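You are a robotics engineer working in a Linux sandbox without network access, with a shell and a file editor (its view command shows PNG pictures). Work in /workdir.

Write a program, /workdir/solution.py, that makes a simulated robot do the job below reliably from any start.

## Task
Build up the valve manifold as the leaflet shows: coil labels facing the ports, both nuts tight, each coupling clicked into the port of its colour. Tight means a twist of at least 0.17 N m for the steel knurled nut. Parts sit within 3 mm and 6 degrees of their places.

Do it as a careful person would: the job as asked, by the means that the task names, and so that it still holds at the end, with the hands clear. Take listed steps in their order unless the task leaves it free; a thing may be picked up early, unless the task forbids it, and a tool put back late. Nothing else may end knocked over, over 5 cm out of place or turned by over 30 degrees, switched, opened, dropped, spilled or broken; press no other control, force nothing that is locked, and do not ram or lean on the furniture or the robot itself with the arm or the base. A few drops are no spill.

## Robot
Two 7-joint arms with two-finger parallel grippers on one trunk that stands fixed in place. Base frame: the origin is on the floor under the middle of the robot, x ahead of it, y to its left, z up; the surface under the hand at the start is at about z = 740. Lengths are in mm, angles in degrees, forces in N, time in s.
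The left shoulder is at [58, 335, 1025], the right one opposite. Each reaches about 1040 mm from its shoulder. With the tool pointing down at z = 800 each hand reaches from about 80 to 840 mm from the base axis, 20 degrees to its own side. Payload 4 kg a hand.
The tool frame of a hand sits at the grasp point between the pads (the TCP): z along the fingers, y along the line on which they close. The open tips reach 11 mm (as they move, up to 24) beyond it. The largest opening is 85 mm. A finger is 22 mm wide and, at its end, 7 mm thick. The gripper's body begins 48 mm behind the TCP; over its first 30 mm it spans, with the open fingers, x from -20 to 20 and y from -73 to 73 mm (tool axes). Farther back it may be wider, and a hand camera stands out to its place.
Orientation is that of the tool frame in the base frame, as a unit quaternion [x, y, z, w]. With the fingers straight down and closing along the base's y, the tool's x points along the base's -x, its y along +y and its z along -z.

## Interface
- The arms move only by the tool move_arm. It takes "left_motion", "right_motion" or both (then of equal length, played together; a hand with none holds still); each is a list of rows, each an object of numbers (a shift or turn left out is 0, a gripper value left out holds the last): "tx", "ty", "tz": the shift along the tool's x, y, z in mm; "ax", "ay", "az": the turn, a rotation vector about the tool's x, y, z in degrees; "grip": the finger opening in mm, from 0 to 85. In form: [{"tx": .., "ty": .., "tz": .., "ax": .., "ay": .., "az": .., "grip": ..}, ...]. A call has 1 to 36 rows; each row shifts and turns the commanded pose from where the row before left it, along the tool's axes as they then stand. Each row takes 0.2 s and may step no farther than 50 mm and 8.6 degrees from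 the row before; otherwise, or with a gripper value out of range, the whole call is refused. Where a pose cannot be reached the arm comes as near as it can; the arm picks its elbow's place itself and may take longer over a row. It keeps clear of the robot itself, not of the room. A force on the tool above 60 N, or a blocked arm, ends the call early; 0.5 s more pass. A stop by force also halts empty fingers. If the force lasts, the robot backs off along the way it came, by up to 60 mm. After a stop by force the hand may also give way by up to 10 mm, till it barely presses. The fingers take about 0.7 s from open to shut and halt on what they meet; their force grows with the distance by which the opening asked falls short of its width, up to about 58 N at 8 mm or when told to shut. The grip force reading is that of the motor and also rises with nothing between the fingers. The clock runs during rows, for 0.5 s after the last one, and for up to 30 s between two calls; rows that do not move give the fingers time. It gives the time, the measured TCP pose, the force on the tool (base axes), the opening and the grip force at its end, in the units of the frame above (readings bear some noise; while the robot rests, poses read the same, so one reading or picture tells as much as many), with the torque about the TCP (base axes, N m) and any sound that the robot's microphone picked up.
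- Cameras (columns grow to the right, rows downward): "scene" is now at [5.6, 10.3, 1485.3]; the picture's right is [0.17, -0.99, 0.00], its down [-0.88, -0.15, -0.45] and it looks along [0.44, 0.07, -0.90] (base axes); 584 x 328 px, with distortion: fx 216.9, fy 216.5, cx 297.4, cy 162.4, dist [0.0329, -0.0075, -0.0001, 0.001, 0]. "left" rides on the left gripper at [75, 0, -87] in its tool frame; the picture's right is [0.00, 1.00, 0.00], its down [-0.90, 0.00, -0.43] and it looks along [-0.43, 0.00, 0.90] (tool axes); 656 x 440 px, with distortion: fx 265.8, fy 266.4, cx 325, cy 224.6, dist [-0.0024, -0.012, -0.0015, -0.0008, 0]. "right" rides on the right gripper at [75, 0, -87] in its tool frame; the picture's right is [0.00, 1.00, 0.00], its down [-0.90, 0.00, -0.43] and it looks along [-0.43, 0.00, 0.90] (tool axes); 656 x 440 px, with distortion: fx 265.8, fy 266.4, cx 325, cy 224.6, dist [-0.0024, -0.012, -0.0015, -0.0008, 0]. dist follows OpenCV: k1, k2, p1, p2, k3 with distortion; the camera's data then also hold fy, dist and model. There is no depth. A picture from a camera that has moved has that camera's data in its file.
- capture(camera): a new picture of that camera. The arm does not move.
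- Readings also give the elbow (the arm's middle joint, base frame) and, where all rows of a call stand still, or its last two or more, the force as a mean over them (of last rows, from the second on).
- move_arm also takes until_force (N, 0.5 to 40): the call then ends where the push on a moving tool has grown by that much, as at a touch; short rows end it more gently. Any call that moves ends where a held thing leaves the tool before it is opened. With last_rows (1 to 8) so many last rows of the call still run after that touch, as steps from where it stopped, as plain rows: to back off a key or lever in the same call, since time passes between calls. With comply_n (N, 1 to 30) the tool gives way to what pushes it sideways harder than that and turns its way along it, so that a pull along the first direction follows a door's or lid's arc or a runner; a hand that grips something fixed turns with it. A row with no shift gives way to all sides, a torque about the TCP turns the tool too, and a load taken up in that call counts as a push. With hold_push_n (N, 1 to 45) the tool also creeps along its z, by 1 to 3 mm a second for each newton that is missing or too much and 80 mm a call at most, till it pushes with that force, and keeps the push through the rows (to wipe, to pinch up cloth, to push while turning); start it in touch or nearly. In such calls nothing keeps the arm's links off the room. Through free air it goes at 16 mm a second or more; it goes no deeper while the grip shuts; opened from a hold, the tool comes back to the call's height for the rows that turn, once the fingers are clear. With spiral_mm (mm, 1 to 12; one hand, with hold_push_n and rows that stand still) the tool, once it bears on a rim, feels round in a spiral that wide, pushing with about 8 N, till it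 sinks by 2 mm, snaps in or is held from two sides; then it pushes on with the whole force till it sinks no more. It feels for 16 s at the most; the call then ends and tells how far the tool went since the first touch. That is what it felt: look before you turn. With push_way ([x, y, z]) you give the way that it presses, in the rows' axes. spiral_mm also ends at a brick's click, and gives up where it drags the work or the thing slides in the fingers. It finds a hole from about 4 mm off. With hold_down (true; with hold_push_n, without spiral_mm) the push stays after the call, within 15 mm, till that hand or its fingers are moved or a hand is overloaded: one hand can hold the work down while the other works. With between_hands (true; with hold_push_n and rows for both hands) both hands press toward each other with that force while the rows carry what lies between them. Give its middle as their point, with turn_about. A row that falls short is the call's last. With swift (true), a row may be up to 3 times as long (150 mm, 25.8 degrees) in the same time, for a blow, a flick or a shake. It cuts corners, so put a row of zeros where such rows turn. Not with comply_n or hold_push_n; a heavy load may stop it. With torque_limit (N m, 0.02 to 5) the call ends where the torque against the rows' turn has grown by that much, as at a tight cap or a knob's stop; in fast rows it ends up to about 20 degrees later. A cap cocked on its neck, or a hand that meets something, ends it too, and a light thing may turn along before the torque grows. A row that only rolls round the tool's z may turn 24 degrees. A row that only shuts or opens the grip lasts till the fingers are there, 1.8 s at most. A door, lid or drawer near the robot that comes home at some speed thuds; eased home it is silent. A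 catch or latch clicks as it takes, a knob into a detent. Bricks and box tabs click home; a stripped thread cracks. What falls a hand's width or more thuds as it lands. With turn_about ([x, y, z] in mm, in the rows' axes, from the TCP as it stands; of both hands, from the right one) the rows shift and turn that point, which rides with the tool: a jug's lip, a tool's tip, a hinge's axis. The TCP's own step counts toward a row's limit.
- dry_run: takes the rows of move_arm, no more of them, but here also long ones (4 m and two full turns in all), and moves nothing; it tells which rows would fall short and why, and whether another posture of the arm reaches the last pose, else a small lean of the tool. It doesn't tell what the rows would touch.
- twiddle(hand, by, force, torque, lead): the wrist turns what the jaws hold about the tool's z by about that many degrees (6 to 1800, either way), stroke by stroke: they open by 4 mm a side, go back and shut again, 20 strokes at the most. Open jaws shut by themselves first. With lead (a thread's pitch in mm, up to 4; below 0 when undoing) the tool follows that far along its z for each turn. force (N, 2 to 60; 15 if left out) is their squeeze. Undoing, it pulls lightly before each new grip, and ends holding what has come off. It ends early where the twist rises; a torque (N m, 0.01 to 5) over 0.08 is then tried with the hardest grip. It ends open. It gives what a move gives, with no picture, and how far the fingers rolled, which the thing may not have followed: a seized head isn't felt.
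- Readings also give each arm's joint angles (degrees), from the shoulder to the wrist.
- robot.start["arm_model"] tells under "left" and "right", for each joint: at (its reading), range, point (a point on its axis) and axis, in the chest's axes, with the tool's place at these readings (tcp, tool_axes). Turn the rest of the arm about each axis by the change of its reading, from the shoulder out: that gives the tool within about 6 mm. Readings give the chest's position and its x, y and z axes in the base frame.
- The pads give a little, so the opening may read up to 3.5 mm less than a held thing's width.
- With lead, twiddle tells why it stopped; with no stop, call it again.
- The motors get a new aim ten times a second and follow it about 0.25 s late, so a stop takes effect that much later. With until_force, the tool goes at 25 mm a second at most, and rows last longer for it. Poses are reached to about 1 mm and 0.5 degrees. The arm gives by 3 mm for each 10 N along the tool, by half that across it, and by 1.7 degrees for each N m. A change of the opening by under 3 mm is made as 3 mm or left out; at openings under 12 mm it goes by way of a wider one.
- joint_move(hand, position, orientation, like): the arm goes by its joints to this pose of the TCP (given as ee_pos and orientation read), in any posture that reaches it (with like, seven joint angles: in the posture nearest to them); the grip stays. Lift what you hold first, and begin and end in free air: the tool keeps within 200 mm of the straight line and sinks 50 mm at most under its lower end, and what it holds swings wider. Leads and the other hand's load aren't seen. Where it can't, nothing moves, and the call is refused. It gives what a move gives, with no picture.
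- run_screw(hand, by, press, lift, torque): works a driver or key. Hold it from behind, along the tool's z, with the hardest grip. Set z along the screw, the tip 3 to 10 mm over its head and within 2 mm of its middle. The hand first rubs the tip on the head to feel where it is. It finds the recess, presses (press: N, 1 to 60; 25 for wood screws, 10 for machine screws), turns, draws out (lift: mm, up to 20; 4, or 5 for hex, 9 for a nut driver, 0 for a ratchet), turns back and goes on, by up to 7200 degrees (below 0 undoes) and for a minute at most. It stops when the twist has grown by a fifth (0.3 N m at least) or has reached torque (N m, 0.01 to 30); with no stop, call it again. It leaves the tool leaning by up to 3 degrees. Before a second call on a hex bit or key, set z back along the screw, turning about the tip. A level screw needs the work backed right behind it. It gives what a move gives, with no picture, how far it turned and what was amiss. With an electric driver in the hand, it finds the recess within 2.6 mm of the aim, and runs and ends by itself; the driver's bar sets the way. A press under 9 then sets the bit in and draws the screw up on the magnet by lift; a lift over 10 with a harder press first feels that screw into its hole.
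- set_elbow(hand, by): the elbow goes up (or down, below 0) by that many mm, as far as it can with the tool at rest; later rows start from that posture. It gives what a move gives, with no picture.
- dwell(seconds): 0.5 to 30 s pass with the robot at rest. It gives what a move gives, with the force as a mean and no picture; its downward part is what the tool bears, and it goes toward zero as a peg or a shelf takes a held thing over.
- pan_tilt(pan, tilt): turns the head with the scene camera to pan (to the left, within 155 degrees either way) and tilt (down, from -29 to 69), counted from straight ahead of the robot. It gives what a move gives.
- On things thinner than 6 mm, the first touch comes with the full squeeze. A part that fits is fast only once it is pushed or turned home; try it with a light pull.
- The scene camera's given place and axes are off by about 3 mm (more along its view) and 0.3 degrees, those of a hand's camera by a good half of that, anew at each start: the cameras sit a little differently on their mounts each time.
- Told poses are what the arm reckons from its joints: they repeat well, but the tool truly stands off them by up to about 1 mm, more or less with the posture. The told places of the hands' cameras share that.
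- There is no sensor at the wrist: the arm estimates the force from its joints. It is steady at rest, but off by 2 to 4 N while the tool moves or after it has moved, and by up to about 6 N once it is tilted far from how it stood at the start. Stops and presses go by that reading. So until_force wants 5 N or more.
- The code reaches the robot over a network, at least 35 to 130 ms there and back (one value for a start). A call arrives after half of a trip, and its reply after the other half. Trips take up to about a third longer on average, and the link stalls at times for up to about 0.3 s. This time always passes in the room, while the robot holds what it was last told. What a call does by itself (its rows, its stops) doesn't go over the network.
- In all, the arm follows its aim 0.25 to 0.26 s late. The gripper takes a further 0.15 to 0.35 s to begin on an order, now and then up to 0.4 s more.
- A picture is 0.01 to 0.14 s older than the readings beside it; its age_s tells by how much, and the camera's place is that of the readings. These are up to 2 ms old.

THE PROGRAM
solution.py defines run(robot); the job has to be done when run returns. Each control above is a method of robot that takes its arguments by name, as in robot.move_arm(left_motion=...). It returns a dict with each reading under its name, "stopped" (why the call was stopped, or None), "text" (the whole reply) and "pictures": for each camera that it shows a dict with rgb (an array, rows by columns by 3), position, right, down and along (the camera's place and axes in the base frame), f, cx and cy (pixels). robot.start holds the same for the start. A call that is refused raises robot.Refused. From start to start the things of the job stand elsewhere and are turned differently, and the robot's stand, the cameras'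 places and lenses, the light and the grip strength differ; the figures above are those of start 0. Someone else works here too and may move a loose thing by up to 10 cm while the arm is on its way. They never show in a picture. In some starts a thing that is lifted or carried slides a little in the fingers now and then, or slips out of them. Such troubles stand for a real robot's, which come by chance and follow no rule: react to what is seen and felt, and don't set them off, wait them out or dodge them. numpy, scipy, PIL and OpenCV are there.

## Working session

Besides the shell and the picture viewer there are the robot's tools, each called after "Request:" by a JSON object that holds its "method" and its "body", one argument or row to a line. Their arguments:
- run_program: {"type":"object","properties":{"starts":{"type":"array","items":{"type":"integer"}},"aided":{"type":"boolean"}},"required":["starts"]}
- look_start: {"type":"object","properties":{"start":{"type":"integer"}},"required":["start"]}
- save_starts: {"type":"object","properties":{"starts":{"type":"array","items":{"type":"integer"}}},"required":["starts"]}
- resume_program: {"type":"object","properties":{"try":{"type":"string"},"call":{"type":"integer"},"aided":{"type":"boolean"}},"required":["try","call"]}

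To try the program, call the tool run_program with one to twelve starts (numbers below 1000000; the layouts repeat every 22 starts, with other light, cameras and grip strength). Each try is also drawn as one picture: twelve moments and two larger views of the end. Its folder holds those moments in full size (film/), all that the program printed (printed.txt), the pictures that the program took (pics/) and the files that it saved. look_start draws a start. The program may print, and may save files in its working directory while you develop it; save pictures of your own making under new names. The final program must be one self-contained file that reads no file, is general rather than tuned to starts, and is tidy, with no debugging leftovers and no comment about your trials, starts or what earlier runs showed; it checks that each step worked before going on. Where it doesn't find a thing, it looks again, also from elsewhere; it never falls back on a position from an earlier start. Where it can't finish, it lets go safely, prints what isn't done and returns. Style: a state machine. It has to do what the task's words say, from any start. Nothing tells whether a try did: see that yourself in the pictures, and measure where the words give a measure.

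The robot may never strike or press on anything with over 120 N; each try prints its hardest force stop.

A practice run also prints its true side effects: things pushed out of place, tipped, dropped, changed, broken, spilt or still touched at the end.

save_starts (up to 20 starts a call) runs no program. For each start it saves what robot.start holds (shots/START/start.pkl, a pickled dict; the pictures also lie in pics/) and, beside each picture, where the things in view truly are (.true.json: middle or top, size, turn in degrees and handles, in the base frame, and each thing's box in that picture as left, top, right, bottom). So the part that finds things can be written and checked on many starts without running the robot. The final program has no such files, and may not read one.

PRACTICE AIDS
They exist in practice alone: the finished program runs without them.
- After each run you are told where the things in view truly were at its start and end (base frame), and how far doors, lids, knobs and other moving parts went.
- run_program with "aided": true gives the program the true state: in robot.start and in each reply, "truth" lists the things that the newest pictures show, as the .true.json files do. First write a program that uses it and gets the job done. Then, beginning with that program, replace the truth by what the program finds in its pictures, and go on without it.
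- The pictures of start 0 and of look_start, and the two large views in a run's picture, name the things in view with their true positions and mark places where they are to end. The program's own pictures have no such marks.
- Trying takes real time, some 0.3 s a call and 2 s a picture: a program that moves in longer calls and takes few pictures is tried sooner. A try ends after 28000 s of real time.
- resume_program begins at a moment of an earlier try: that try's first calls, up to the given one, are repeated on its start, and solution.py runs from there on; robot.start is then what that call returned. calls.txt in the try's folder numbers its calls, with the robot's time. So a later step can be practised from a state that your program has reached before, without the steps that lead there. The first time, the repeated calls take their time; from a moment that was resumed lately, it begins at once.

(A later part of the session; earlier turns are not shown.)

```bash
cd /workdir && ls && cmp solution.py solution_clean_059.py && echo same; wc -l src/*.py; diff -r src src_bak_059
```

```text
dev
pics
runs
shots
solution.py
solution_clean_021.py
solution_clean_026.py
solution_clean_032.py
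solution_clean_035.py
solution_clean_041.py
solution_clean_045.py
solution_clean_047.py
solution_clean_059.py
src
src_bak_016
src_bak_017
src_bak_020
src_bak_021
src_bak_026
src_bak_032
src_bak_041
src_bak_047
src_bak_059
start0
view
same
    14 src/00_head.py
   214 src/10_geometry.py
    55 src/20_gripper.py
   150 src/30_parts.py
   254 src/40_vision.py
   271 src/45_bench.py
   269 src/50_arm.py
   174 src/55_travel.py
   279 src/60_plan.py
   494 src/70_job.py
  2174 total
diff -r src/60_plan.py src_bak_059/60_plan.py
114,143c114,130
<     """How far a shape reaches toward either pad, within so far of their middle line and at least so far in from their tips."""
<     points = grid(np.linspace(-half_width, half_width, 7), np.arange(-30, 30, 0.2), np.linspace(-24, -inset, 15))
<     points = points[(np.abs(apply(tips, points) - shape.middle) < shape.extent + 1).all(1)]
<     inside = points[shape.distance(apply(tips, points)) < 0.4, 1]
<     return np.array([-inside.min(initial=0), inside.max(initial=0)])
< 
< 
< def square_stances(thing):
<     """For each usual grasp of a thing as it lies, the steepest pose of the finger tips and its cost."""
<     for grasp in grasps(thing.kind):
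<         poses = [turn(spin * Z) @ grasp.tips for spin in thing.kind.spins if is_handy(grasp, thing.pose @ turn(spin * Z))]
<         if poses and not grasp.skewed:
<             yield min(poses, key=lambda tips: (thing.pose @ tips)[2, 2]), grasp.cost
< 
< 
< def turned_stances(thing):
<     """Poses of the finger tips from straight above, all ways round, to take a thing by its ends or corners; and their cost."""
<     for spin in ROUND:
<         yield inverse(thing.pose) @ tool_pose((*thing.middle[:2], thing.lowest + 1), 0 * Z, spin), 4
< 
< 
< def pinches(thing, stances):
<     """Grasps near the stances, with the fingers barely open, by which a thing can be fetched out of a tight spot."""
<     shape, up = thing.shape, thing.pose[2, :3]
<     for (stance, cost), side, rise in product(stances, np.linspace(-1, 1, 11), (0, 4.5, 9)):
<         tips = shift(*side * shape.reach * np.cross(stance[:3, 1], up) + rise * up) @ stance
<         inner, outer = girth(shape, tips, 6, 4), girth(shape, tips, PAD_HALF_WIDTH + 1, 0)
<         if (inner > np.maximum(2.5, outer - 0.45)).all():
<             hold = tips @ shift(y=(outer[1] - outer[0]) / 2, z=-tip_reach(outer.sum()))
<             yield Grasp(hold, outer.sum(), cost + 4 + 4 * side ** 2 + rise / 8 + 3 * (outer - inner).sum(), play=4)
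---
>     """How wide a shape is between the pads, within so far of their middle line and at least so far in from their tips."""
>     points = grid(np.linspace(-half_width, half_width, 7), np.arange(0, 30, 0.2), np.linspace(-24, -inset, 15))
>     return 2 * points[shape.distance(apply(tips, points)) < 0.4, 1].max(initial=0)
> 
> 
> def pinches(thing):
>     """Grasps off the middle, with the fingers barely open, by which a thing can be fetched out of a tight spot."""
>     kind, up = thing.kind, thing.pose[2, :3]
>     for grasp in grasps(kind):
>         stances = [turn(spin * Z) @ grasp.tips for spin in kind.spins if is_handy(grasp, thing.pose @ turn(spin * Z))]
>         if stances and not grasp.skewed:
>             stance = min(stances, key=lambda tips: tips[:3, 2] @ up)
>             for side, rise in product(np.linspace(-1, 1, 11), (0, 4.5, 9)):
>                 tips = shift(*side * kind.shape.reach * np.cross(stance[:3, 1], up) + rise * up) @ stance
>                 inner, width = girth(kind.shape, tips, 6, 4), girth(kind.shape, tips, PAD_HALF_WIDTH + 1, 0)
>                 if inner > max(5, width - 0.9):
>                     yield Grasp(tips @ shift(z=-tip_reach(width)), width, grasp.cost + 4 + 4 * side ** 2 + rise / 8, play=4)
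196,197c183
<         return (self.reaches(choice, *setting) or self.reaches(pinches(thing, square_stances(thing)), *setting)
<                 or self.reaches(pinches(thing, turned_stances(thing)), *setting))
---
>         return self.reaches(choice, *setting) or self.reaches(pinches(thing), *setting)
```

```bash
cd /workdir && ls dev; cat dev/t_517.py dev/st_517.py dev/x4.py; ls dev/*707* 2>/dev/null
```

```text
after.sh
at.py
cache.pkl
calls.py
clean_032_start400.pkl
clean_032_start409.pkl
clean_035_start412.pkl
clean_042_start517.pkl
clean_042_start518.pkl
core.py
det2.sh
e_coil.py
e_coil2.py
e_push.py
elbow.py
elbow2.py
fake.py
first.py
flip.npy
flip.pkl
hs.sh
labels.pkl
leaf.pkl
lg.sh
logger.py
lp.py
mk.sh
mk_cache.py
mkc.sh
mont.py
mounts.pkl
nut400.pkl
padviews.pkl
pm.py
postures.py
propped.txt
seq.py
sh.py
short.sh
sits.sh
st.py
st_412.py
st_517.py
st_clean.py
strips.pkl
sub.py
t_400.py
t_412.py
t_517.py
t_518.py
t_align.py
t_c.py
t_cal.py
t_cal2.py
t_cal3.py
t_carry.py
t_coilcheck.py
t_cp.py
t_cp2.py
t_det.py
t_drop.py
t_dropnut.py
t_e.py
t_flip.py
t_flip2.py
t_flip3.py
t_flip4.py
t_fp.py
t_g.py
t_ghost.py
t_ghost2.py
t_gl.py
t_gr.py
t_hand.py
t_head.py
t_head2.py
t_ik.py
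t_inhand.py
t_jm.py
t_k.py
t_l.py
t_l10.py
t_lab.py
t_lab0.py
t_leaf.py
t_leaf2.py
t_leaf3.py
t_lean.py
t_legs.py
t_lr.py
t_m.py
t_map.py
t_nutrest.py
t_p.py
t_pick.py
t_pl.py
t_pl2.py
t_plan.py
t_plean.py
t_plid.py
t_press.py
t_prop.py
t_roll.py
t_short.py
t_sit.py
t_slip.py
t_stand.py
t_suit.py
t_survey.py
t_sw.py
t_top.py
t_top2.py
t_tr.py
t_truth.py
t_v.py
t_wall.py
t_x.py
u.py
vocab.py
vocab2.py
x0.py
x1.py
x2.py
x3.py
x4.py
x5.py
from core import *
import time
R=Clean('042_start517'); B=R.B
B.seek([R.view(n) for n in sorted(R.pics)[:24]],B.area,FAIR_MATCH,True)
M=B.manifold[0].pose
B.things=[t for t in B.things if t.kind is not PLUNGER and not (t.kind is TUBE and t.middle[1]<150)]
T=[Thing(PLUNGER,M@shift(0,y,-14)@turn(-90*Z)) for y in STATIONS]+[Thing(TUBE,M@shift(0,54,-5)@turn(-90*Z))]
for t in T: t.fitted=True
B.things+=T
def show(t): return f"{t.kind.name} {t.middle.round(1)} tilt {angle(t.pose[:3,2],Z):.0f} head {heading(t.pose[:3,2]):.0f} low {t.lowest-B.height:.1f} clr {t.clearance(B.obstacles(but=t)):.1f} match {t.match:.2f}"
if __name__=='__main__':
    print([k.name for k in B.missing()])
    V=[R.view(n) for n in (172,176,178,180,182)]
    t0=time.time()
    for t in B.propped(TUBE,V,square(np.array([650,-70]),200)): print('  ',show(t))
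    print(time.time()-t0); t0=time.time()
    d=B.seek(V,square(np.array([650,-70]),200),np.inf,False)
    for t in d: print(show(t))
    print(time.time()-t0)
from t_517 import *
L=lambda p:np.round(p,6).tolist()
print('DEV_RESUME=',dict(block=[L(b.pose) for b in B.manifold],leaflet=[L(b.pose) for b in B.leaflet],ports=B.ports,things=[(t.kind.name,L(t.pose),t.fitted) for t in B.things],cams={h:L(c.pose) for h,c in R.cams.items()},aims=None,done=[True]*5,proud=[0]*4,gone=[('core tube',L(shift(655,-70,830)))]))

def _wrap(cls,name,after):
    f=getattr(cls,name)
    def g(s,*a,**k):
        before=[x.pose.copy() for x in a if isinstance(x,Body)]; t=_time.process_time()
        r=f(s,*a,**k); after(s,r,a,before,_time.process_time()-t); return r
    g.__name__=name; setattr(cls,name,g)
def _f(v): return str(np.round(v,1).tolist()).replace(' ','')
def _t(t): return f'{t.kind.name}{_f(t.middle)}/{angle(t.pose[:3,2],Z):.0f}:{t.match:.2f}'
_wrap(Bench,'seek',lambda s,r,a,b,t:print(' seek',len(a[0]),f'{t:.0f}s','missing',[k.name for k in s.missing()],'doubts',*map(_t,r[:3]),'| last',*map(_t,s.things[-2:])))
_wrap(Bench,'review',lambda s,r,a,b,t:print(' review gone:',*map(_t,r),'| ok:',*[f'{x.kind.name[:4]}:{x.match:.2f}' for x in s.things if not x.fitted and norm(x.middle[:2]-np.mean(a[1],0))<150]))
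_wrap(Bench,'pinpoint',lambda s,r,a,b,t:print(' pinpoint',_t(a[0]),'moved',_f(a[0].middle-apply(b[0],a[0].shape.middle))))
_wrap(Bench,'orient',lambda s,r,a,b,t:print(' orient',len(a[1]),_t(a[0]),f'ev {a[0].evidence:.2f}','FLIP'*int(a[0].pose[:3,2]@b[0][:3,2]<0)))
_wrap(Bench,'as_seen',lambda s,r,a,b,t:print(' as_seen',_f(r[:3,3]),_f(r[:3,3]-a[0][:3,3])))
_wrap(Job,'sits',lambda s,r,a,b,t:print(' SITS',r[0],len(a[1]),a[0].kind.name,f'{r[1].match:.2f}',_f((inverse(a[0].place)@r[1].pose)[:3,3]),_f(rotvec(inverse(a[0].place)@r[1].pose))))
_wrap(Planner,'next_transfer',lambda s,T,a,b,t:print(' plan',f'{t:.0f}s',T and f"{_t(T.thing)} home={T.home} {'SKEW'*T.pick.grasp.skewed} {T.pick.arm.name} w{T.pick.grasp.width:.0f} lean {angle(T.pick.tool[:3,2],-Z):.0f}/{angle(T.put.tool[:3,2],-Z):.0f} cost {T.pick.cost:.1f},{T.put.cost:.1f} to {_f(T.put.tool[:3,3])}"))
_wrap(Arm,'lower',lambda s,r,a,b,t:print(f' lower short {r:.1f} lat',_f((s.pose-a[0])[:2,3])))
_REAL={'n':0}
def _states():
    import inspect
    for name,f in list(vars(Job).items()):
        if inspect.isfunction(f) and len(inspect.signature(f).parameters)==1 and name not in('run','holds_part','resume','look_about','look_from_ports','back_off','list_tasks','next_task'):
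            def mk(f,name):
                def g(s):
                    sl=s.task and s.slot
                    print('==',name,s.task.verb if s.task else '',sl.kind.name if sl else '')
                    _pickle.dump(dict(n=_REAL['r'].n,state=name,things=[(t.kind.name,t.pose,t.fitted) for t in s.bench.things],block=[b.pose for b in s.bench.manifold],leaflet=[b.pose for b in s.bench.leaflet],cams={a.name:a.camera.pose for a in s.arms},load=s.load and s.load.pose,
                        thing=s.transfer and (s.transfer.thing.kind.name,s.transfer.thing.pose),home=s.transfer and s.transfer.home,arm=s.transfer and s.transfer.pick.arm.name,slot=sl and sl.place,ports=s.bench.ports,done=[t.done for t in s.tasks],proud=[t.proud for t in s.slots],aims={a.name:a.aim for a in s.arms}),_REAL['f']); _REAL['f'].flush()
                    if sl and sl.kind.name==DEV_STOP and name=='choose': return None
                    if DEV_SKIP_NUTS and name in('run_down','tighten'): return s.next_task
                    if DEV_DROP and name=='carry' and _REAL['rng'].random()<DEV_DROP and s.task.hitches<2: _REAL['drop']=_REAL['rng'].random()
                    try: return f(s)
                    finally: _REAL['drop']=None
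                return g
            setattr(Job,name,mk(f,name))
    glide=Arm.glide
    def dglide(s,poses,**k):
        j=_REAL['job']
        if _REAL.get('drop') is None or s is not j.transfer.pick.arm: return glide(s,poses,**k)
        glide(s,poses[:1+int(_REAL['drop']*len(poses))],**k); s.grip(s.opening+12); s.grip(0); raise Hitch('DEV DROP '+j.transfer.thing.kind.name+_f(s.pose[:3,3]))
    Arm.glide=dglide
_states()
def _restore(job,st):
    B=job.bench; K={k.name:k for k in KINDS}; M=np.array(st['block'][0])
    B.manifold=[Body(sh,np.array(p)) for sh,p in zip((BLOCK,STUD,STUD),st['block'])]; B.leaflet=[Body(LEAFLET,np.array(p)) for p in st['leaflet']]; B.height=M[2,3]-30; B.wall=M[1,3]+700; B.ports=st['ports']; B.area=M[:2,3]+(-380,-520),M[:2,3]+(260,540)
    for k,p,f in st['things']: t=Thing(K[k],np.array(p)); t.fitted=f; B.things.append(t)
    for a in job.arms: a.camera.pose=np.array(st['cams'][a.name]); a.aim=np.array(st['aims'][a.name]) if st['aims'] else a.pose
    job.pilot.mark_lanes(); job.list_tasks()
    job.gone=[Thing(K[k],np.array(p)) for k,p in st.get('gone',())]
    for t,d in zip(job.tasks,st['done']): t.done=d
    for sl,p in zip(job.slots,st['proud']): sl.proud=p; sl.thing=next((t for t in B.things if t.fitted and t.kind is sl.kind and norm((t.pose-sl.seat)[:2,3])<8),None)
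def run(robot):
    r=_REAL['r']=Logged(robot); _REAL['f']=open('states.pkl','wb'); job=_REAL['job']=Job(r); _REAL['rng']=np.random.default_rng()
    if DEV_RESUME: _restore(job,DEV_RESUME)
    try: job.run()
    except Exception:
        import traceback; print(traceback.format_exc()); _b.print(traceback.format_exc()[-400:])
    _b.print('tasks left',sum(not t.done for t in job.tasks),'hitches',sum(t.hitches for t in job.tasks))
```

```bash
cd /workdir && cat src/70_job.py
```

```text
# ---------------------------------------------------------------- the job

SURVEY_XS, SURVEY_YS = (380, 510, 640), (-570, -400, -230, -60, 110, 280)
OVERTRAVEL = 8.0                    # a part is sent this far past its place, so that it is sure to land
TAPS = sorted(grid(np.arange(-3, 4) * 1.8, (-1.5, 0, 1.5), [0]), key=lambda tap: norm(tap * (1, 1.9, 0)))[:17]
ENOUGH_EVIDENCE = 0.2
NUT_TORQUE = 0.3                    # N m; tight is 0.17
CLICK_FORCE = 45.0                  # N, the most that a push fit needs
MOST_HITCHES, MOST_MOVES = 10, 25   # in one task


def square(point, half):
    return point[:2] - half, point[:2] + half


@dataclass(eq=False)
class Slot:
    """A part's place on the manifold."""
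    kind: Kind
    seat: np.ndarray
    stand_off: float = 0.0          # how far above the seat the part is set on, to be screwed or pushed home
    proud: float = 0.0              # how far above the seat it stands now
    thing: Thing = None

    @property
    def place(self):
        return shift(z=self.proud if self.thing else self.stand_off) @ self.seat


@dataclass(eq=False)
class Task:
    verb: str
    slot: Slot
    first_state: object
    hitches: int = 0
    moves: int = 0
    done: bool = False


class Job:
    """The state machine: each state is a method that returns the next state."""

    def __init__(self, robot):
        link = Link(robot)
        self.arms = [Arm(link, "left"), Arm(link, "right")]
        self.bench = Bench()
        self.pilot = Pilot(self.arms, self.bench)
        self.planner = Planner(self.arms, self.bench)
        self.tasks = [Task("find the manifold", None, self.survey)]
        self.slots = []
        self.gone = []              # things that are no longer where they were
        self.transfer = None
        self.reach = None           # where a hand last went down among the parts
        self.load = None            # the part in the hand, in the tool's frame

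    @property
    def task(self):
        return next((task for task in self.tasks if not task.done), None)

    @property
    def slot(self):
        return self.task.slot

    def run(self):
        state = self.resume
        while state:
            try:
                state = state()
            except Hitch as hitch:
                print(f"Hitch: {hitch}")
                self.task.hitches += 1
                state = self.recover if self.task.hitches < 1.5 * MOST_HITCHES else self.finish

    def resume(self):
        if not self.task or self.task.hitches > MOST_HITCHES or self.task.moves > MOST_MOVES:
            return self.finish
        return self.search if self.gone else self.task.first_state

    def next_task(self):
        self.task.done, self.planner.failures, self.bench.clutter = True, [], []
        return self.resume

    # -- finding things

    def survey(self):
        bench, views = self.bench, []
        for arm in self.arms:
            arm.raise_elbow()
        for offset in ((0, 0, 0), (-60, -80, 0)):
            views += self.pilot.look_over(grid(SURVEY_XS, SURVEY_YS, [bench.height]) + offset)
            for arm in self.arms:
                arm.camera.pose = MOUNT
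                calibrate(arm.camera, [view for view in views if view.camera is arm.camera][:6], arm.opening)
            bench.find_manifold(views)
            if bench.manifold:
                break
        else:
            raise Hitch("the manifold is not to be seen")
        bench.find_leaflet(views)
        self.pilot.mark_lanes()
        views += self.pilot.look_over(grid([bench.area[1][0] - 110], SURVEY_YS, [bench.height]))
        bench.find_leaflet(views)           # only the last views show where it ends
        self.sift(views, bench.area, tidy=True)
        self.list_tasks()
        return self.next_task

    def list_tasks(self):
        """The leaflet's steps, in its order."""
        block = self.bench.manifold[0].pose
        stack = [Slot(kind, block @ shift(0, y, z) @ turn(-90 * Z))
                 for kind, z in ((PLUNGER, -14), (TUBE, -5), (COIL, 0)) for y in STATIONS]
        stack.append(Slot(BAR, block @ shift(z=36) @ turn(90 * Z)))
        first, second = (Slot(NUT, block @ shift(0, y, 48), stand_off=6.2) for y in STUDS)
        couplings = [Slot(kind, block @ shift(PORT_X, self.bench.ports[kind.colour], -11.5), stand_off=8) for kind in COUPLINGS]
        self.slots = [*stack, first, second, *couplings]
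        for slot in stack:
            self.tasks.append(Task("fit", slot, self.choose))
            if slot.kind is PLUNGER:
                self.tasks.append(Task("check", slot, self.check_plunger))
        self.tasks += [Task("square up", slot, self.check_coil) for slot in stack if slot.kind is COIL]
        self.tasks += [Task("fit", first, self.choose), Task("run down", first, self.run_down), Task("fit", second, self.choose)]
        self.tasks += [Task("tighten", slot, self.tighten) for slot in (second, first, second)]
        for slot in couplings:
            self.tasks += [Task("fit", slot, self.choose), Task("click in", slot, self.press)]
        self.tasks.append(Task("check the assembly", None, self.inspect))

    def sift(self, views, area, tidy=False):
        """Seeks the missing things in the views, and looks closer at those in doubt; after a mishap, that is all of them."""
        for thing in self.bench.seek(views, area, GOOD_MATCH if tidy else np.inf, tidy):
            if thing.kind in self.bench.missing() and self.bench.has_room_for(thing):
                nearby = square(thing.middle, thing.shape.reach + (110 if tidy else 35))
                self.bench.seek(self.pilot.look_round(thing, 190), nearby, FAIR_MATCH, tidy)

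    def lose(self, thing):
        """Notes that a thing is no longer where it was."""
        self.bench.things = [other for other in self.bench.things if other is not thing]
        self.gone.append(thing)

    def doubt_coils(self, spot):
        """Has the bare coils near the spot looked at again: something that fell there may have turned them on their tubes."""
        if not any(slot.thing for slot in self.slots if slot.kind is BAR):
            for task in self.tasks:
                task.done &= not (task.slot and task.slot.kind is COIL and norm(task.slot.seat[:3, 3] - spot) < 140)

    def search(self):
        """Looks for what is missing: round where it was last, then all over the bench. It may have knocked other things."""
        bench = self.bench
        if self.gone:
            last = np.r_[self.gone.pop().middle[:2], bench.height]
            points, area, then = last + ring(80, 5), square(last, 200), self.search
            self.doubt_coils(last)
            if bench.clutter and self.task.hitches % 2 == 0:        # what misled there may do so again
                return self.search
        else:
            wider = 0, 320 * (self.task.hitches % 2)                # a round part may roll to the bench's end
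            (near, right), (far, left) = area = bench.area[0] - wider, bench.area[1]
            points = grid(np.linspace(near + 90, far - 90, 5), np.arange(right + 70, left, 153), [bench.height])
            points, then = points + ring(40, 5)[self.task.hitches % 5], self.resume
        if bench.missing():
            views = self.pilot.look_over(points, 235)
            bench.review(views, area, FAIR_MATCH)
            self.sift(views, area)
        return then

    # -- moving a part

    def choose(self):
        if self.slot.thing:
            return self.examine
        kind = self.slot.kind
        self.transfer = self.planner.next_transfer(kind, self.slot.place)
        if not self.transfer:
            self.bench.clutter = [thing for thing in self.bench.loose() if thing.kind is kind]
            for thing in self.bench.clutter:
                self.lose(thing)
            raise Hitch(f"no {kind.name} is found within reach")
        self.task.moves += 1
        return self.approach if self.transfer.thing.sure else self.identify

    def identify(self):
        """Finds out from close by which end of a part is which."""
        thing = self.transfer.thing
        for distance in (150, 165, 180):
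            self.bench.orient(thing, self.pilot.look_round(thing, distance))
            self.expect(thing)
            if thing.evidence > ENOUGH_EVIDENCE:
                break
        thing.sure = True
        return self.choose

    @property
    def least_match(self):
        """Under this a thing counts as gone; it sinks with each hitch, in case the thing only shows badly."""
        return POOR_MATCH * 0.85 ** self.task.hitches

    def expect(self, thing):
        if thing.match < self.least_match * thing.kind.plainness:
            self.lose(thing)
            raise Hitch(f"the {thing.kind.name} is not where it was")

    def look_about(self):
        """Takes a picture, and checks that the things near the hand are where they were."""
        view = self.reach.arm.look(self.load)
        self.gone += self.bench.review([view], square(self.reach.tool[:3, 3], 125), self.least_match)
        return view

    def hover(self, reach):
        self.pilot.travel(reach.arm, reach.tool, HOVER, self.load, None if self.load else reach.opening)
        self.reach = reach
        return self.look_about()

    def approach(self):
        thing, pick = self.transfer.thing, self.transfer.pick
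        arm, hold = pick.arm, inverse(thing.pose) @ pick.tool
        views = [self.hover(pick)]
        if self.gone:
            raise Hitch(f"the {self.gone[0].kind.name} is not where it was")
        for height in (25, 0):
            self.bench.pinpoint(thing, views)
            self.expect(thing)
            if self.planner.room(shift(z=2) @ thing.pose @ hold, pick.opening, self.bench.obstacles(but=thing)).min() < -1:
                raise Hitch(f"there is no room for the fingers at the {thing.kind.name}")
            if arm.lower(shift(z=height) @ thing.pose @ hold, step=5) > 2.5:
                raise Hitch(f"the fingers met something over the {thing.kind.name}")
            views.append(arm.look())
        self.bench.pinpoint(thing, views)
        if thing.kind.plainness == 1:
            self.expect(thing)
        pick.tool = thing.pose @ hold
        return self.grasp

    def grasp(self):
        thing, pick = self.transfer.thing, self.transfer.pick
        self.bench.things.remove(thing)
        self.load = Body(thing.shape, inverse(pick.grasp.hold))
        pick.arm.grip(0)
        if not self.holds_part():
            if pick.arm.opening < 3 and thing.kind.colour == "steel":
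                self.bench.clutter.append(copy(thing))
            raise Hitch(f"the fingers missed the {thing.kind.name}")
        miss = inverse(pick.arm.pose) @ pick.tool           # the pads take up what there is of it across them
        self.load.pose = twist((miss[0, 3], 0, miss[2, 3], 0, rotvec(miss)[1], 0)) @ self.load.pose
        pick.arm.lift(HOVER)
        return self.carry

    def holds_part(self):
        pick = self.transfer.pick
        return abs(pick.arm.opening - pick.grasp.width) < (14 if pick.grasp.skewed else 2.5)

    def carry(self):
        put, kind = self.transfer.put, self.transfer.thing.kind
        view = self.hover(put)
        if not self.holds_part():
            raise Hitch(f"the {kind.name} has slipped out")
        if not self.transfer.home:
            return self.put_down
        if kind.lead_in < 10 and has_slid(view):            # so short a way in can't be felt without knowing the grasp
            raise Hitch(f"the {kind.name} has slid in the fingers")
        put.tool = self.bench.as_seen(put.tool @ inverse(put.grasp.hold), view) @ put.grasp.hold
        return self.insert

    def descend(self, height):
        """Brings the part in the hand to just over that height above its goal; returns the tool's pose at the goal."""
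        put = self.transfer.put
        goal = put.tool @ inverse(self.load.pose @ put.grasp.hold)
        for spare in (10, 5):
            put.arm.move(shift(z=height + spare) @ goal, step=12)
        return goal

    def put_down(self):
        thing, put = self.transfer.thing, self.transfer.put
        put.arm.lower(shift(z=-OVERTRAVEL) @ self.descend(0), step=2)
        self.let_go(put.tool @ inverse(put.grasp.hold))
        thing.sure = thing.evidence > 2 * ENOUGH_EVIDENCE
        self.look_about()
        return self.resume

    def insert(self):
        """Lowers the part into its place; where it lands on a rim, it is tried again a little to one side."""
        thing, arm, slot = self.transfer.thing, self.transfer.put.arm, self.slot
        goal = self.descend(thing.kind.lead_in)
        for tap in apply(turn((heading(goal[:3, 1]) - 90) * Z), TAPS):
            short = arm.lower(shift(*tap - OVERTRAVEL * Z) @ goal, step=2) - OVERTRAVEL
            if short < 2 - OVERTRAVEL and slot.stand_off:
                thing.sure, thing.evidence = False, -ENOUGH_EVIDENCE
                raise Hitch(f"the {thing.kind.name} goes in too far, as if it were upside down")
            if short < thing.kind.drop_in + min(1, self.task.hitches):
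                slot.thing, slot.proud, thing.fitted = thing, slot.stand_off, True
                self.let_go(slot.place)
                return self.verify
            arm.lift(arm.pose[2, 3] - arm.aim[2, 3] + 5)
        raise Hitch(f"the {thing.kind.name} does not go into its place")

    def let_go(self, pose):
        """Eases the push, opens the fingers and rises, leaving the part at that pose."""
        thing, put = self.transfer.thing, self.transfer.put
        put.arm.follow([shift(z=put.arm.pose[2, 3] - put.arm.aim[2, 3]) @ put.arm.aim])
        put.arm.grip(put.opening)
        thing.pose, self.load = pose, None
        self.bench.things.append(thing)
        put.arm.lift(HOVER)

    def sits(self, slot, views, rises=(0,)):
        """Whether the views show the slot's part in its place; and the part as they show it."""
        place = self.bench.as_seen(slot.place, views[0]) if views else slot.place
        part = self.bench.on_axis(slot.thing, place, views, rises)
        off = inverse(place) @ part.pose
        part.pose = slot.place @ off
        askew = angle(off[:3, 2], Z) - self.task.hitches / 2 if slot.kind is PLUNGER else abs(rotvec(off)[2])
        return part.match > FAIR_MATCH and off[2, 3] < 2.8 + slot.proud / 5 and askew < 4.5, part

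    def verify(self):
        return self.next_task if self.sits(self.slot, [self.reach.arm.look()])[0] else self.examine

    def examine(self):
        """Looks from all sides at a part that may not be in its place. If it isn't, the work on it is done again."""
        slot, thing = self.slot, self.slot.thing
        sits, part = self.sits(slot, self.pilot.look_round(thing), np.arange(0, 22, 3) - slot.proud)
        if sits:
            return self.next_task
        if part.match > FAIR_MATCH and slot.kind is PLUNGER and part.pose[2, 3] < slot.seat[2, 3] + 7:
            thing.pose = part.pose
            return self.straighten
        if part.match > FAIR_MATCH and self.task.first_state != self.choose:
            slot.proud, thing.pose = max(0, part.pose[2, 3] - slot.seat[2, 3]), part.pose
            raise Hitch(f"the {thing.kind.name} stands {slot.proud:.1f} mm over its seat")
        self.reopen(slot, part.pose)
        if part.match <= FAIR_MATCH:
            self.lose(thing)
        raise Hitch(f"the {thing.kind.name} does not sit in its place")

    def reopen(self, slot, pose):
        """Counts the slot's part as a loose one at that pose, and the work on the slot as undone."""
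        slot.thing.fitted, slot.thing.pose, slot.thing = False, pose, None
        for task in self.tasks:
            task.done &= task.slot is not slot

    def look_from_ports(self):
        return self.pilot.look_over(apply(self.slot.seat, grid((-30, 30), [PORT_X], [20])), 200)

    def check_plunger(self):
        """A plunger on its head goes in just as well, but it shows its black seal."""
        slot, views = self.slot, self.look_from_ports()
        place = self.bench.as_seen(slot.place, views[0]) if views else slot.place
        top = apply(self.bench.on_axis(slot.thing, place, views).end_for_end().pose, ring(1.5, 6))
        if colour_shares(top, views, ())["black"].mean() < 0.6 or self.task.hitches > 3:
            return self.next_task
        self.task.hitches += 1
        slot.thing.sure, slot.thing.evidence = True, 1.0
        self.reopen(slot, slot.thing.end_for_end().pose)
        raise Hitch("the plunger stands on its head")

    def check_coil(self):
        """A coil may turn as the bar settles on it."""
        sits, part = self.sits(self.slot, self.look_from_ports())
        if sits or part.match < FAIR_MATCH or self.task.hitches > 3:
            return self.next_task
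        self.slot.thing.pose = part.pose
        return self.straighten

    # -- fastening

    def come_down_on(self, grasp, lean=None):
        """Brings the open fingers down round the part in the slot, leaning if it does; returns the arm."""
        slot, choice = self.slot, [grasp, replace(grasp, hold=turn(180 * Z) @ grasp.hold)]
        reach = cheapest(self.planner.reaches(choice, slot.kind, slot.place, self.bench.obstacles(but=slot.thing)))
        if not reach:
            raise Hitch(f"the {slot.kind.name} can't be reached from above")
        view, hold = self.hover(reach), inverse(slot.place) @ reach.tool
        place = self.bench.as_seen(slot.place, view)
        if lean is None:
            lean = rotvec(inverse(place) @ self.bench.on_axis(slot.thing, place, [view]).pose)
        reach.tool, goal = place @ hold, place @ turn(lean * (norm(lean) > 4)) @ hold
        reach.arm.move(shift(z=22) @ goal, step=12)
        if reach.arm.lower(goal, step=4) > 4:
            raise Hitch(f"the fingers met something over the {slot.kind.name}")
        return reach.arm

    def straighten(self):
        """Rights a plunger that is wedged aslant in its seat, or a coil that has turned on its tube."""
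        slot = self.slot
        arm = self.come_down_on(SQUARING_GRASPS[slot.kind], rotvec(inverse(slot.place) @ slot.thing.pose))
        arm.grip(0)
        arm.move(self.reach.tool, step=4)
        arm.grip(self.reach.opening)
        arm.lift(HOVER)
        slot.thing.pose = slot.place
        self.task.hitches += 1
        return self.resume

    def turn_nut(self, arm, way):
        """Turns the nut down by about that many mm; tells whether it got tight.

        The hand creeps with each new grip, so it is set back on the nut after every few strokes."""
        slot, lowest = self.slot, self.reach.tool[:3, 3] - self.slot.proud * Z
        for _ in range(9):
            rolled, tight = arm.twiddle(min(600, way / THREAD_PITCH * 360), NUT_TORQUE)
            way -= rolled / 360 * THREAD_PITCH
            slot.proud = 0 if tight else max(0, slot.proud - rolled / 360 * THREAD_PITCH)
            if tight or way < 0.2:
                break
            arm.grip(NUT_GRASP.width + 12)
            arm.move(shift(*lowest + slot.proud * Z - arm.aim[:3, 3]) @ arm.aim, step=3)
        slot.thing.pose = slot.place
        arm.lift(HOVER)
        return tight

    def run_down(self):
        """Leaves the nut a little short of the bar, which would tip if one nut were tight before the other is on."""
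        self.turn_nut(self.come_down_on(NUT_GRASP), max(0.1, self.slot.proud - 0.7))
        return self.verify

    def tighten(self):
        if not self.turn_nut(self.come_down_on(NUT_GRASP), self.slot.proud + 3):
            raise Hitch("the nut does not get tight")
        return self.verify

    def press(self):
        """The finger tips, shut on the barb, stand the coupling upright and push on its shoulder till it clicks."""
        arm = self.come_down_on(BARB_GRASP)
        arm.grip(0)
        on_barb, clicked = abs(arm.opening - BARB_GRASP.width) < 3, False
        if on_barb:
            arm.move(self.reach.tool, step=4)
            clicked = arm.push(CLICK_FORCE + 6)
            self.slot.proud = max(0, self.slot.proud + arm.pose[2, 3] - self.reach.tool[2, 3])
        arm.grip(self.reach.opening)
        arm.lift(HOVER)
        if on_barb and not clicked and self.task.hitches < 3:
            raise Hitch(f"the {self.slot.kind.name} did not click")
        self.slot.proud, self.slot.thing.pose = 0, self.slot.seat
        return self.verify if clicked else self.examine

    # -- ending

    def inspect(self):
        views = self.pilot.look_over([apply(self.bench.manifold[0].pose, (PORT_X, y, 20)) for y in (110, 35, -35, -110)], 200)
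        amiss = [slot for slot in self.slots if slot.kind not in (PLUNGER, TUBE) and not self.sits(slot, views)[0]]
        for task in self.tasks:
            task.done = task.slot not in amiss
        return self.finish

    def back_off(self):
        """Raises any hand that is down among the parts."""
        for arm in self.arms:
            if not self.pilot.is_clear(arm, [arm.pose], self.load, margin=15):
                arm.lift(HOVER)

    def recover(self):
        """Gets the hands free and clear. A part still held is put down; one that fell is looked for."""
        transfer = self.transfer
        if transfer:
            self.planner.failures.append(transfer.pick)
        if self.load and self.holds_part():
            self.back_off()
            aside = self.planner.set_aside(transfer.thing, [transfer.pick]) if transfer.home or transfer.put is transfer.pick else None
            self.transfer = aside or Transfer(0, transfer.thing, transfer.pick, transfer.pick, False)
            return self.carry
        if self.load:
            thing, arm = transfer.thing, transfer.pick.arm
            thing.pose, self.load = arm.pose @ self.load.pose, None
            arm.grip(min(transfer.pick.opening, transfer.put.opening))
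            if transfer.home and norm((thing.pose - self.slot.place)[:2, 3]) < 12:
                self.slot.thing, self.slot.proud, thing.fitted = thing, self.slot.stand_off, True
                thing.pose = self.slot.place
                self.bench.things.append(thing)
                self.back_off()
                return self.examine
            self.lose(thing)
        elif self.reach and self.reach.arm.opening < self.reach.opening - 5:
            self.reach.arm.grip(self.reach.opening)
        self.back_off()
        return self.search if self.slots and self.task.hitches <= MOST_HITCHES else self.resume

    def finish(self):
        """Lets go of what is still held, takes the hands away and tells how far the job got."""
        with suppress(Hitch):
            if self.load:
                arm = self.transfer.pick.arm
                arm.lower(shift(z=self.bench.height - arm.aim[2, 3]) @ arm.aim, step=4)
                self.let_go(arm.pose @ self.load.pose)
        for arm in self.arms:
            with suppress(Hitch):
                self.back_off()
                self.pilot.park(arm)
        for task in self.tasks:
            if not task.done:
                print(f"Not done: {task.verb} {task.slot.kind.name if task.slot else ''}")
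        if not self.task:
            print("The manifold is built up.")


def run(robot):
    Job(robot).run()
```

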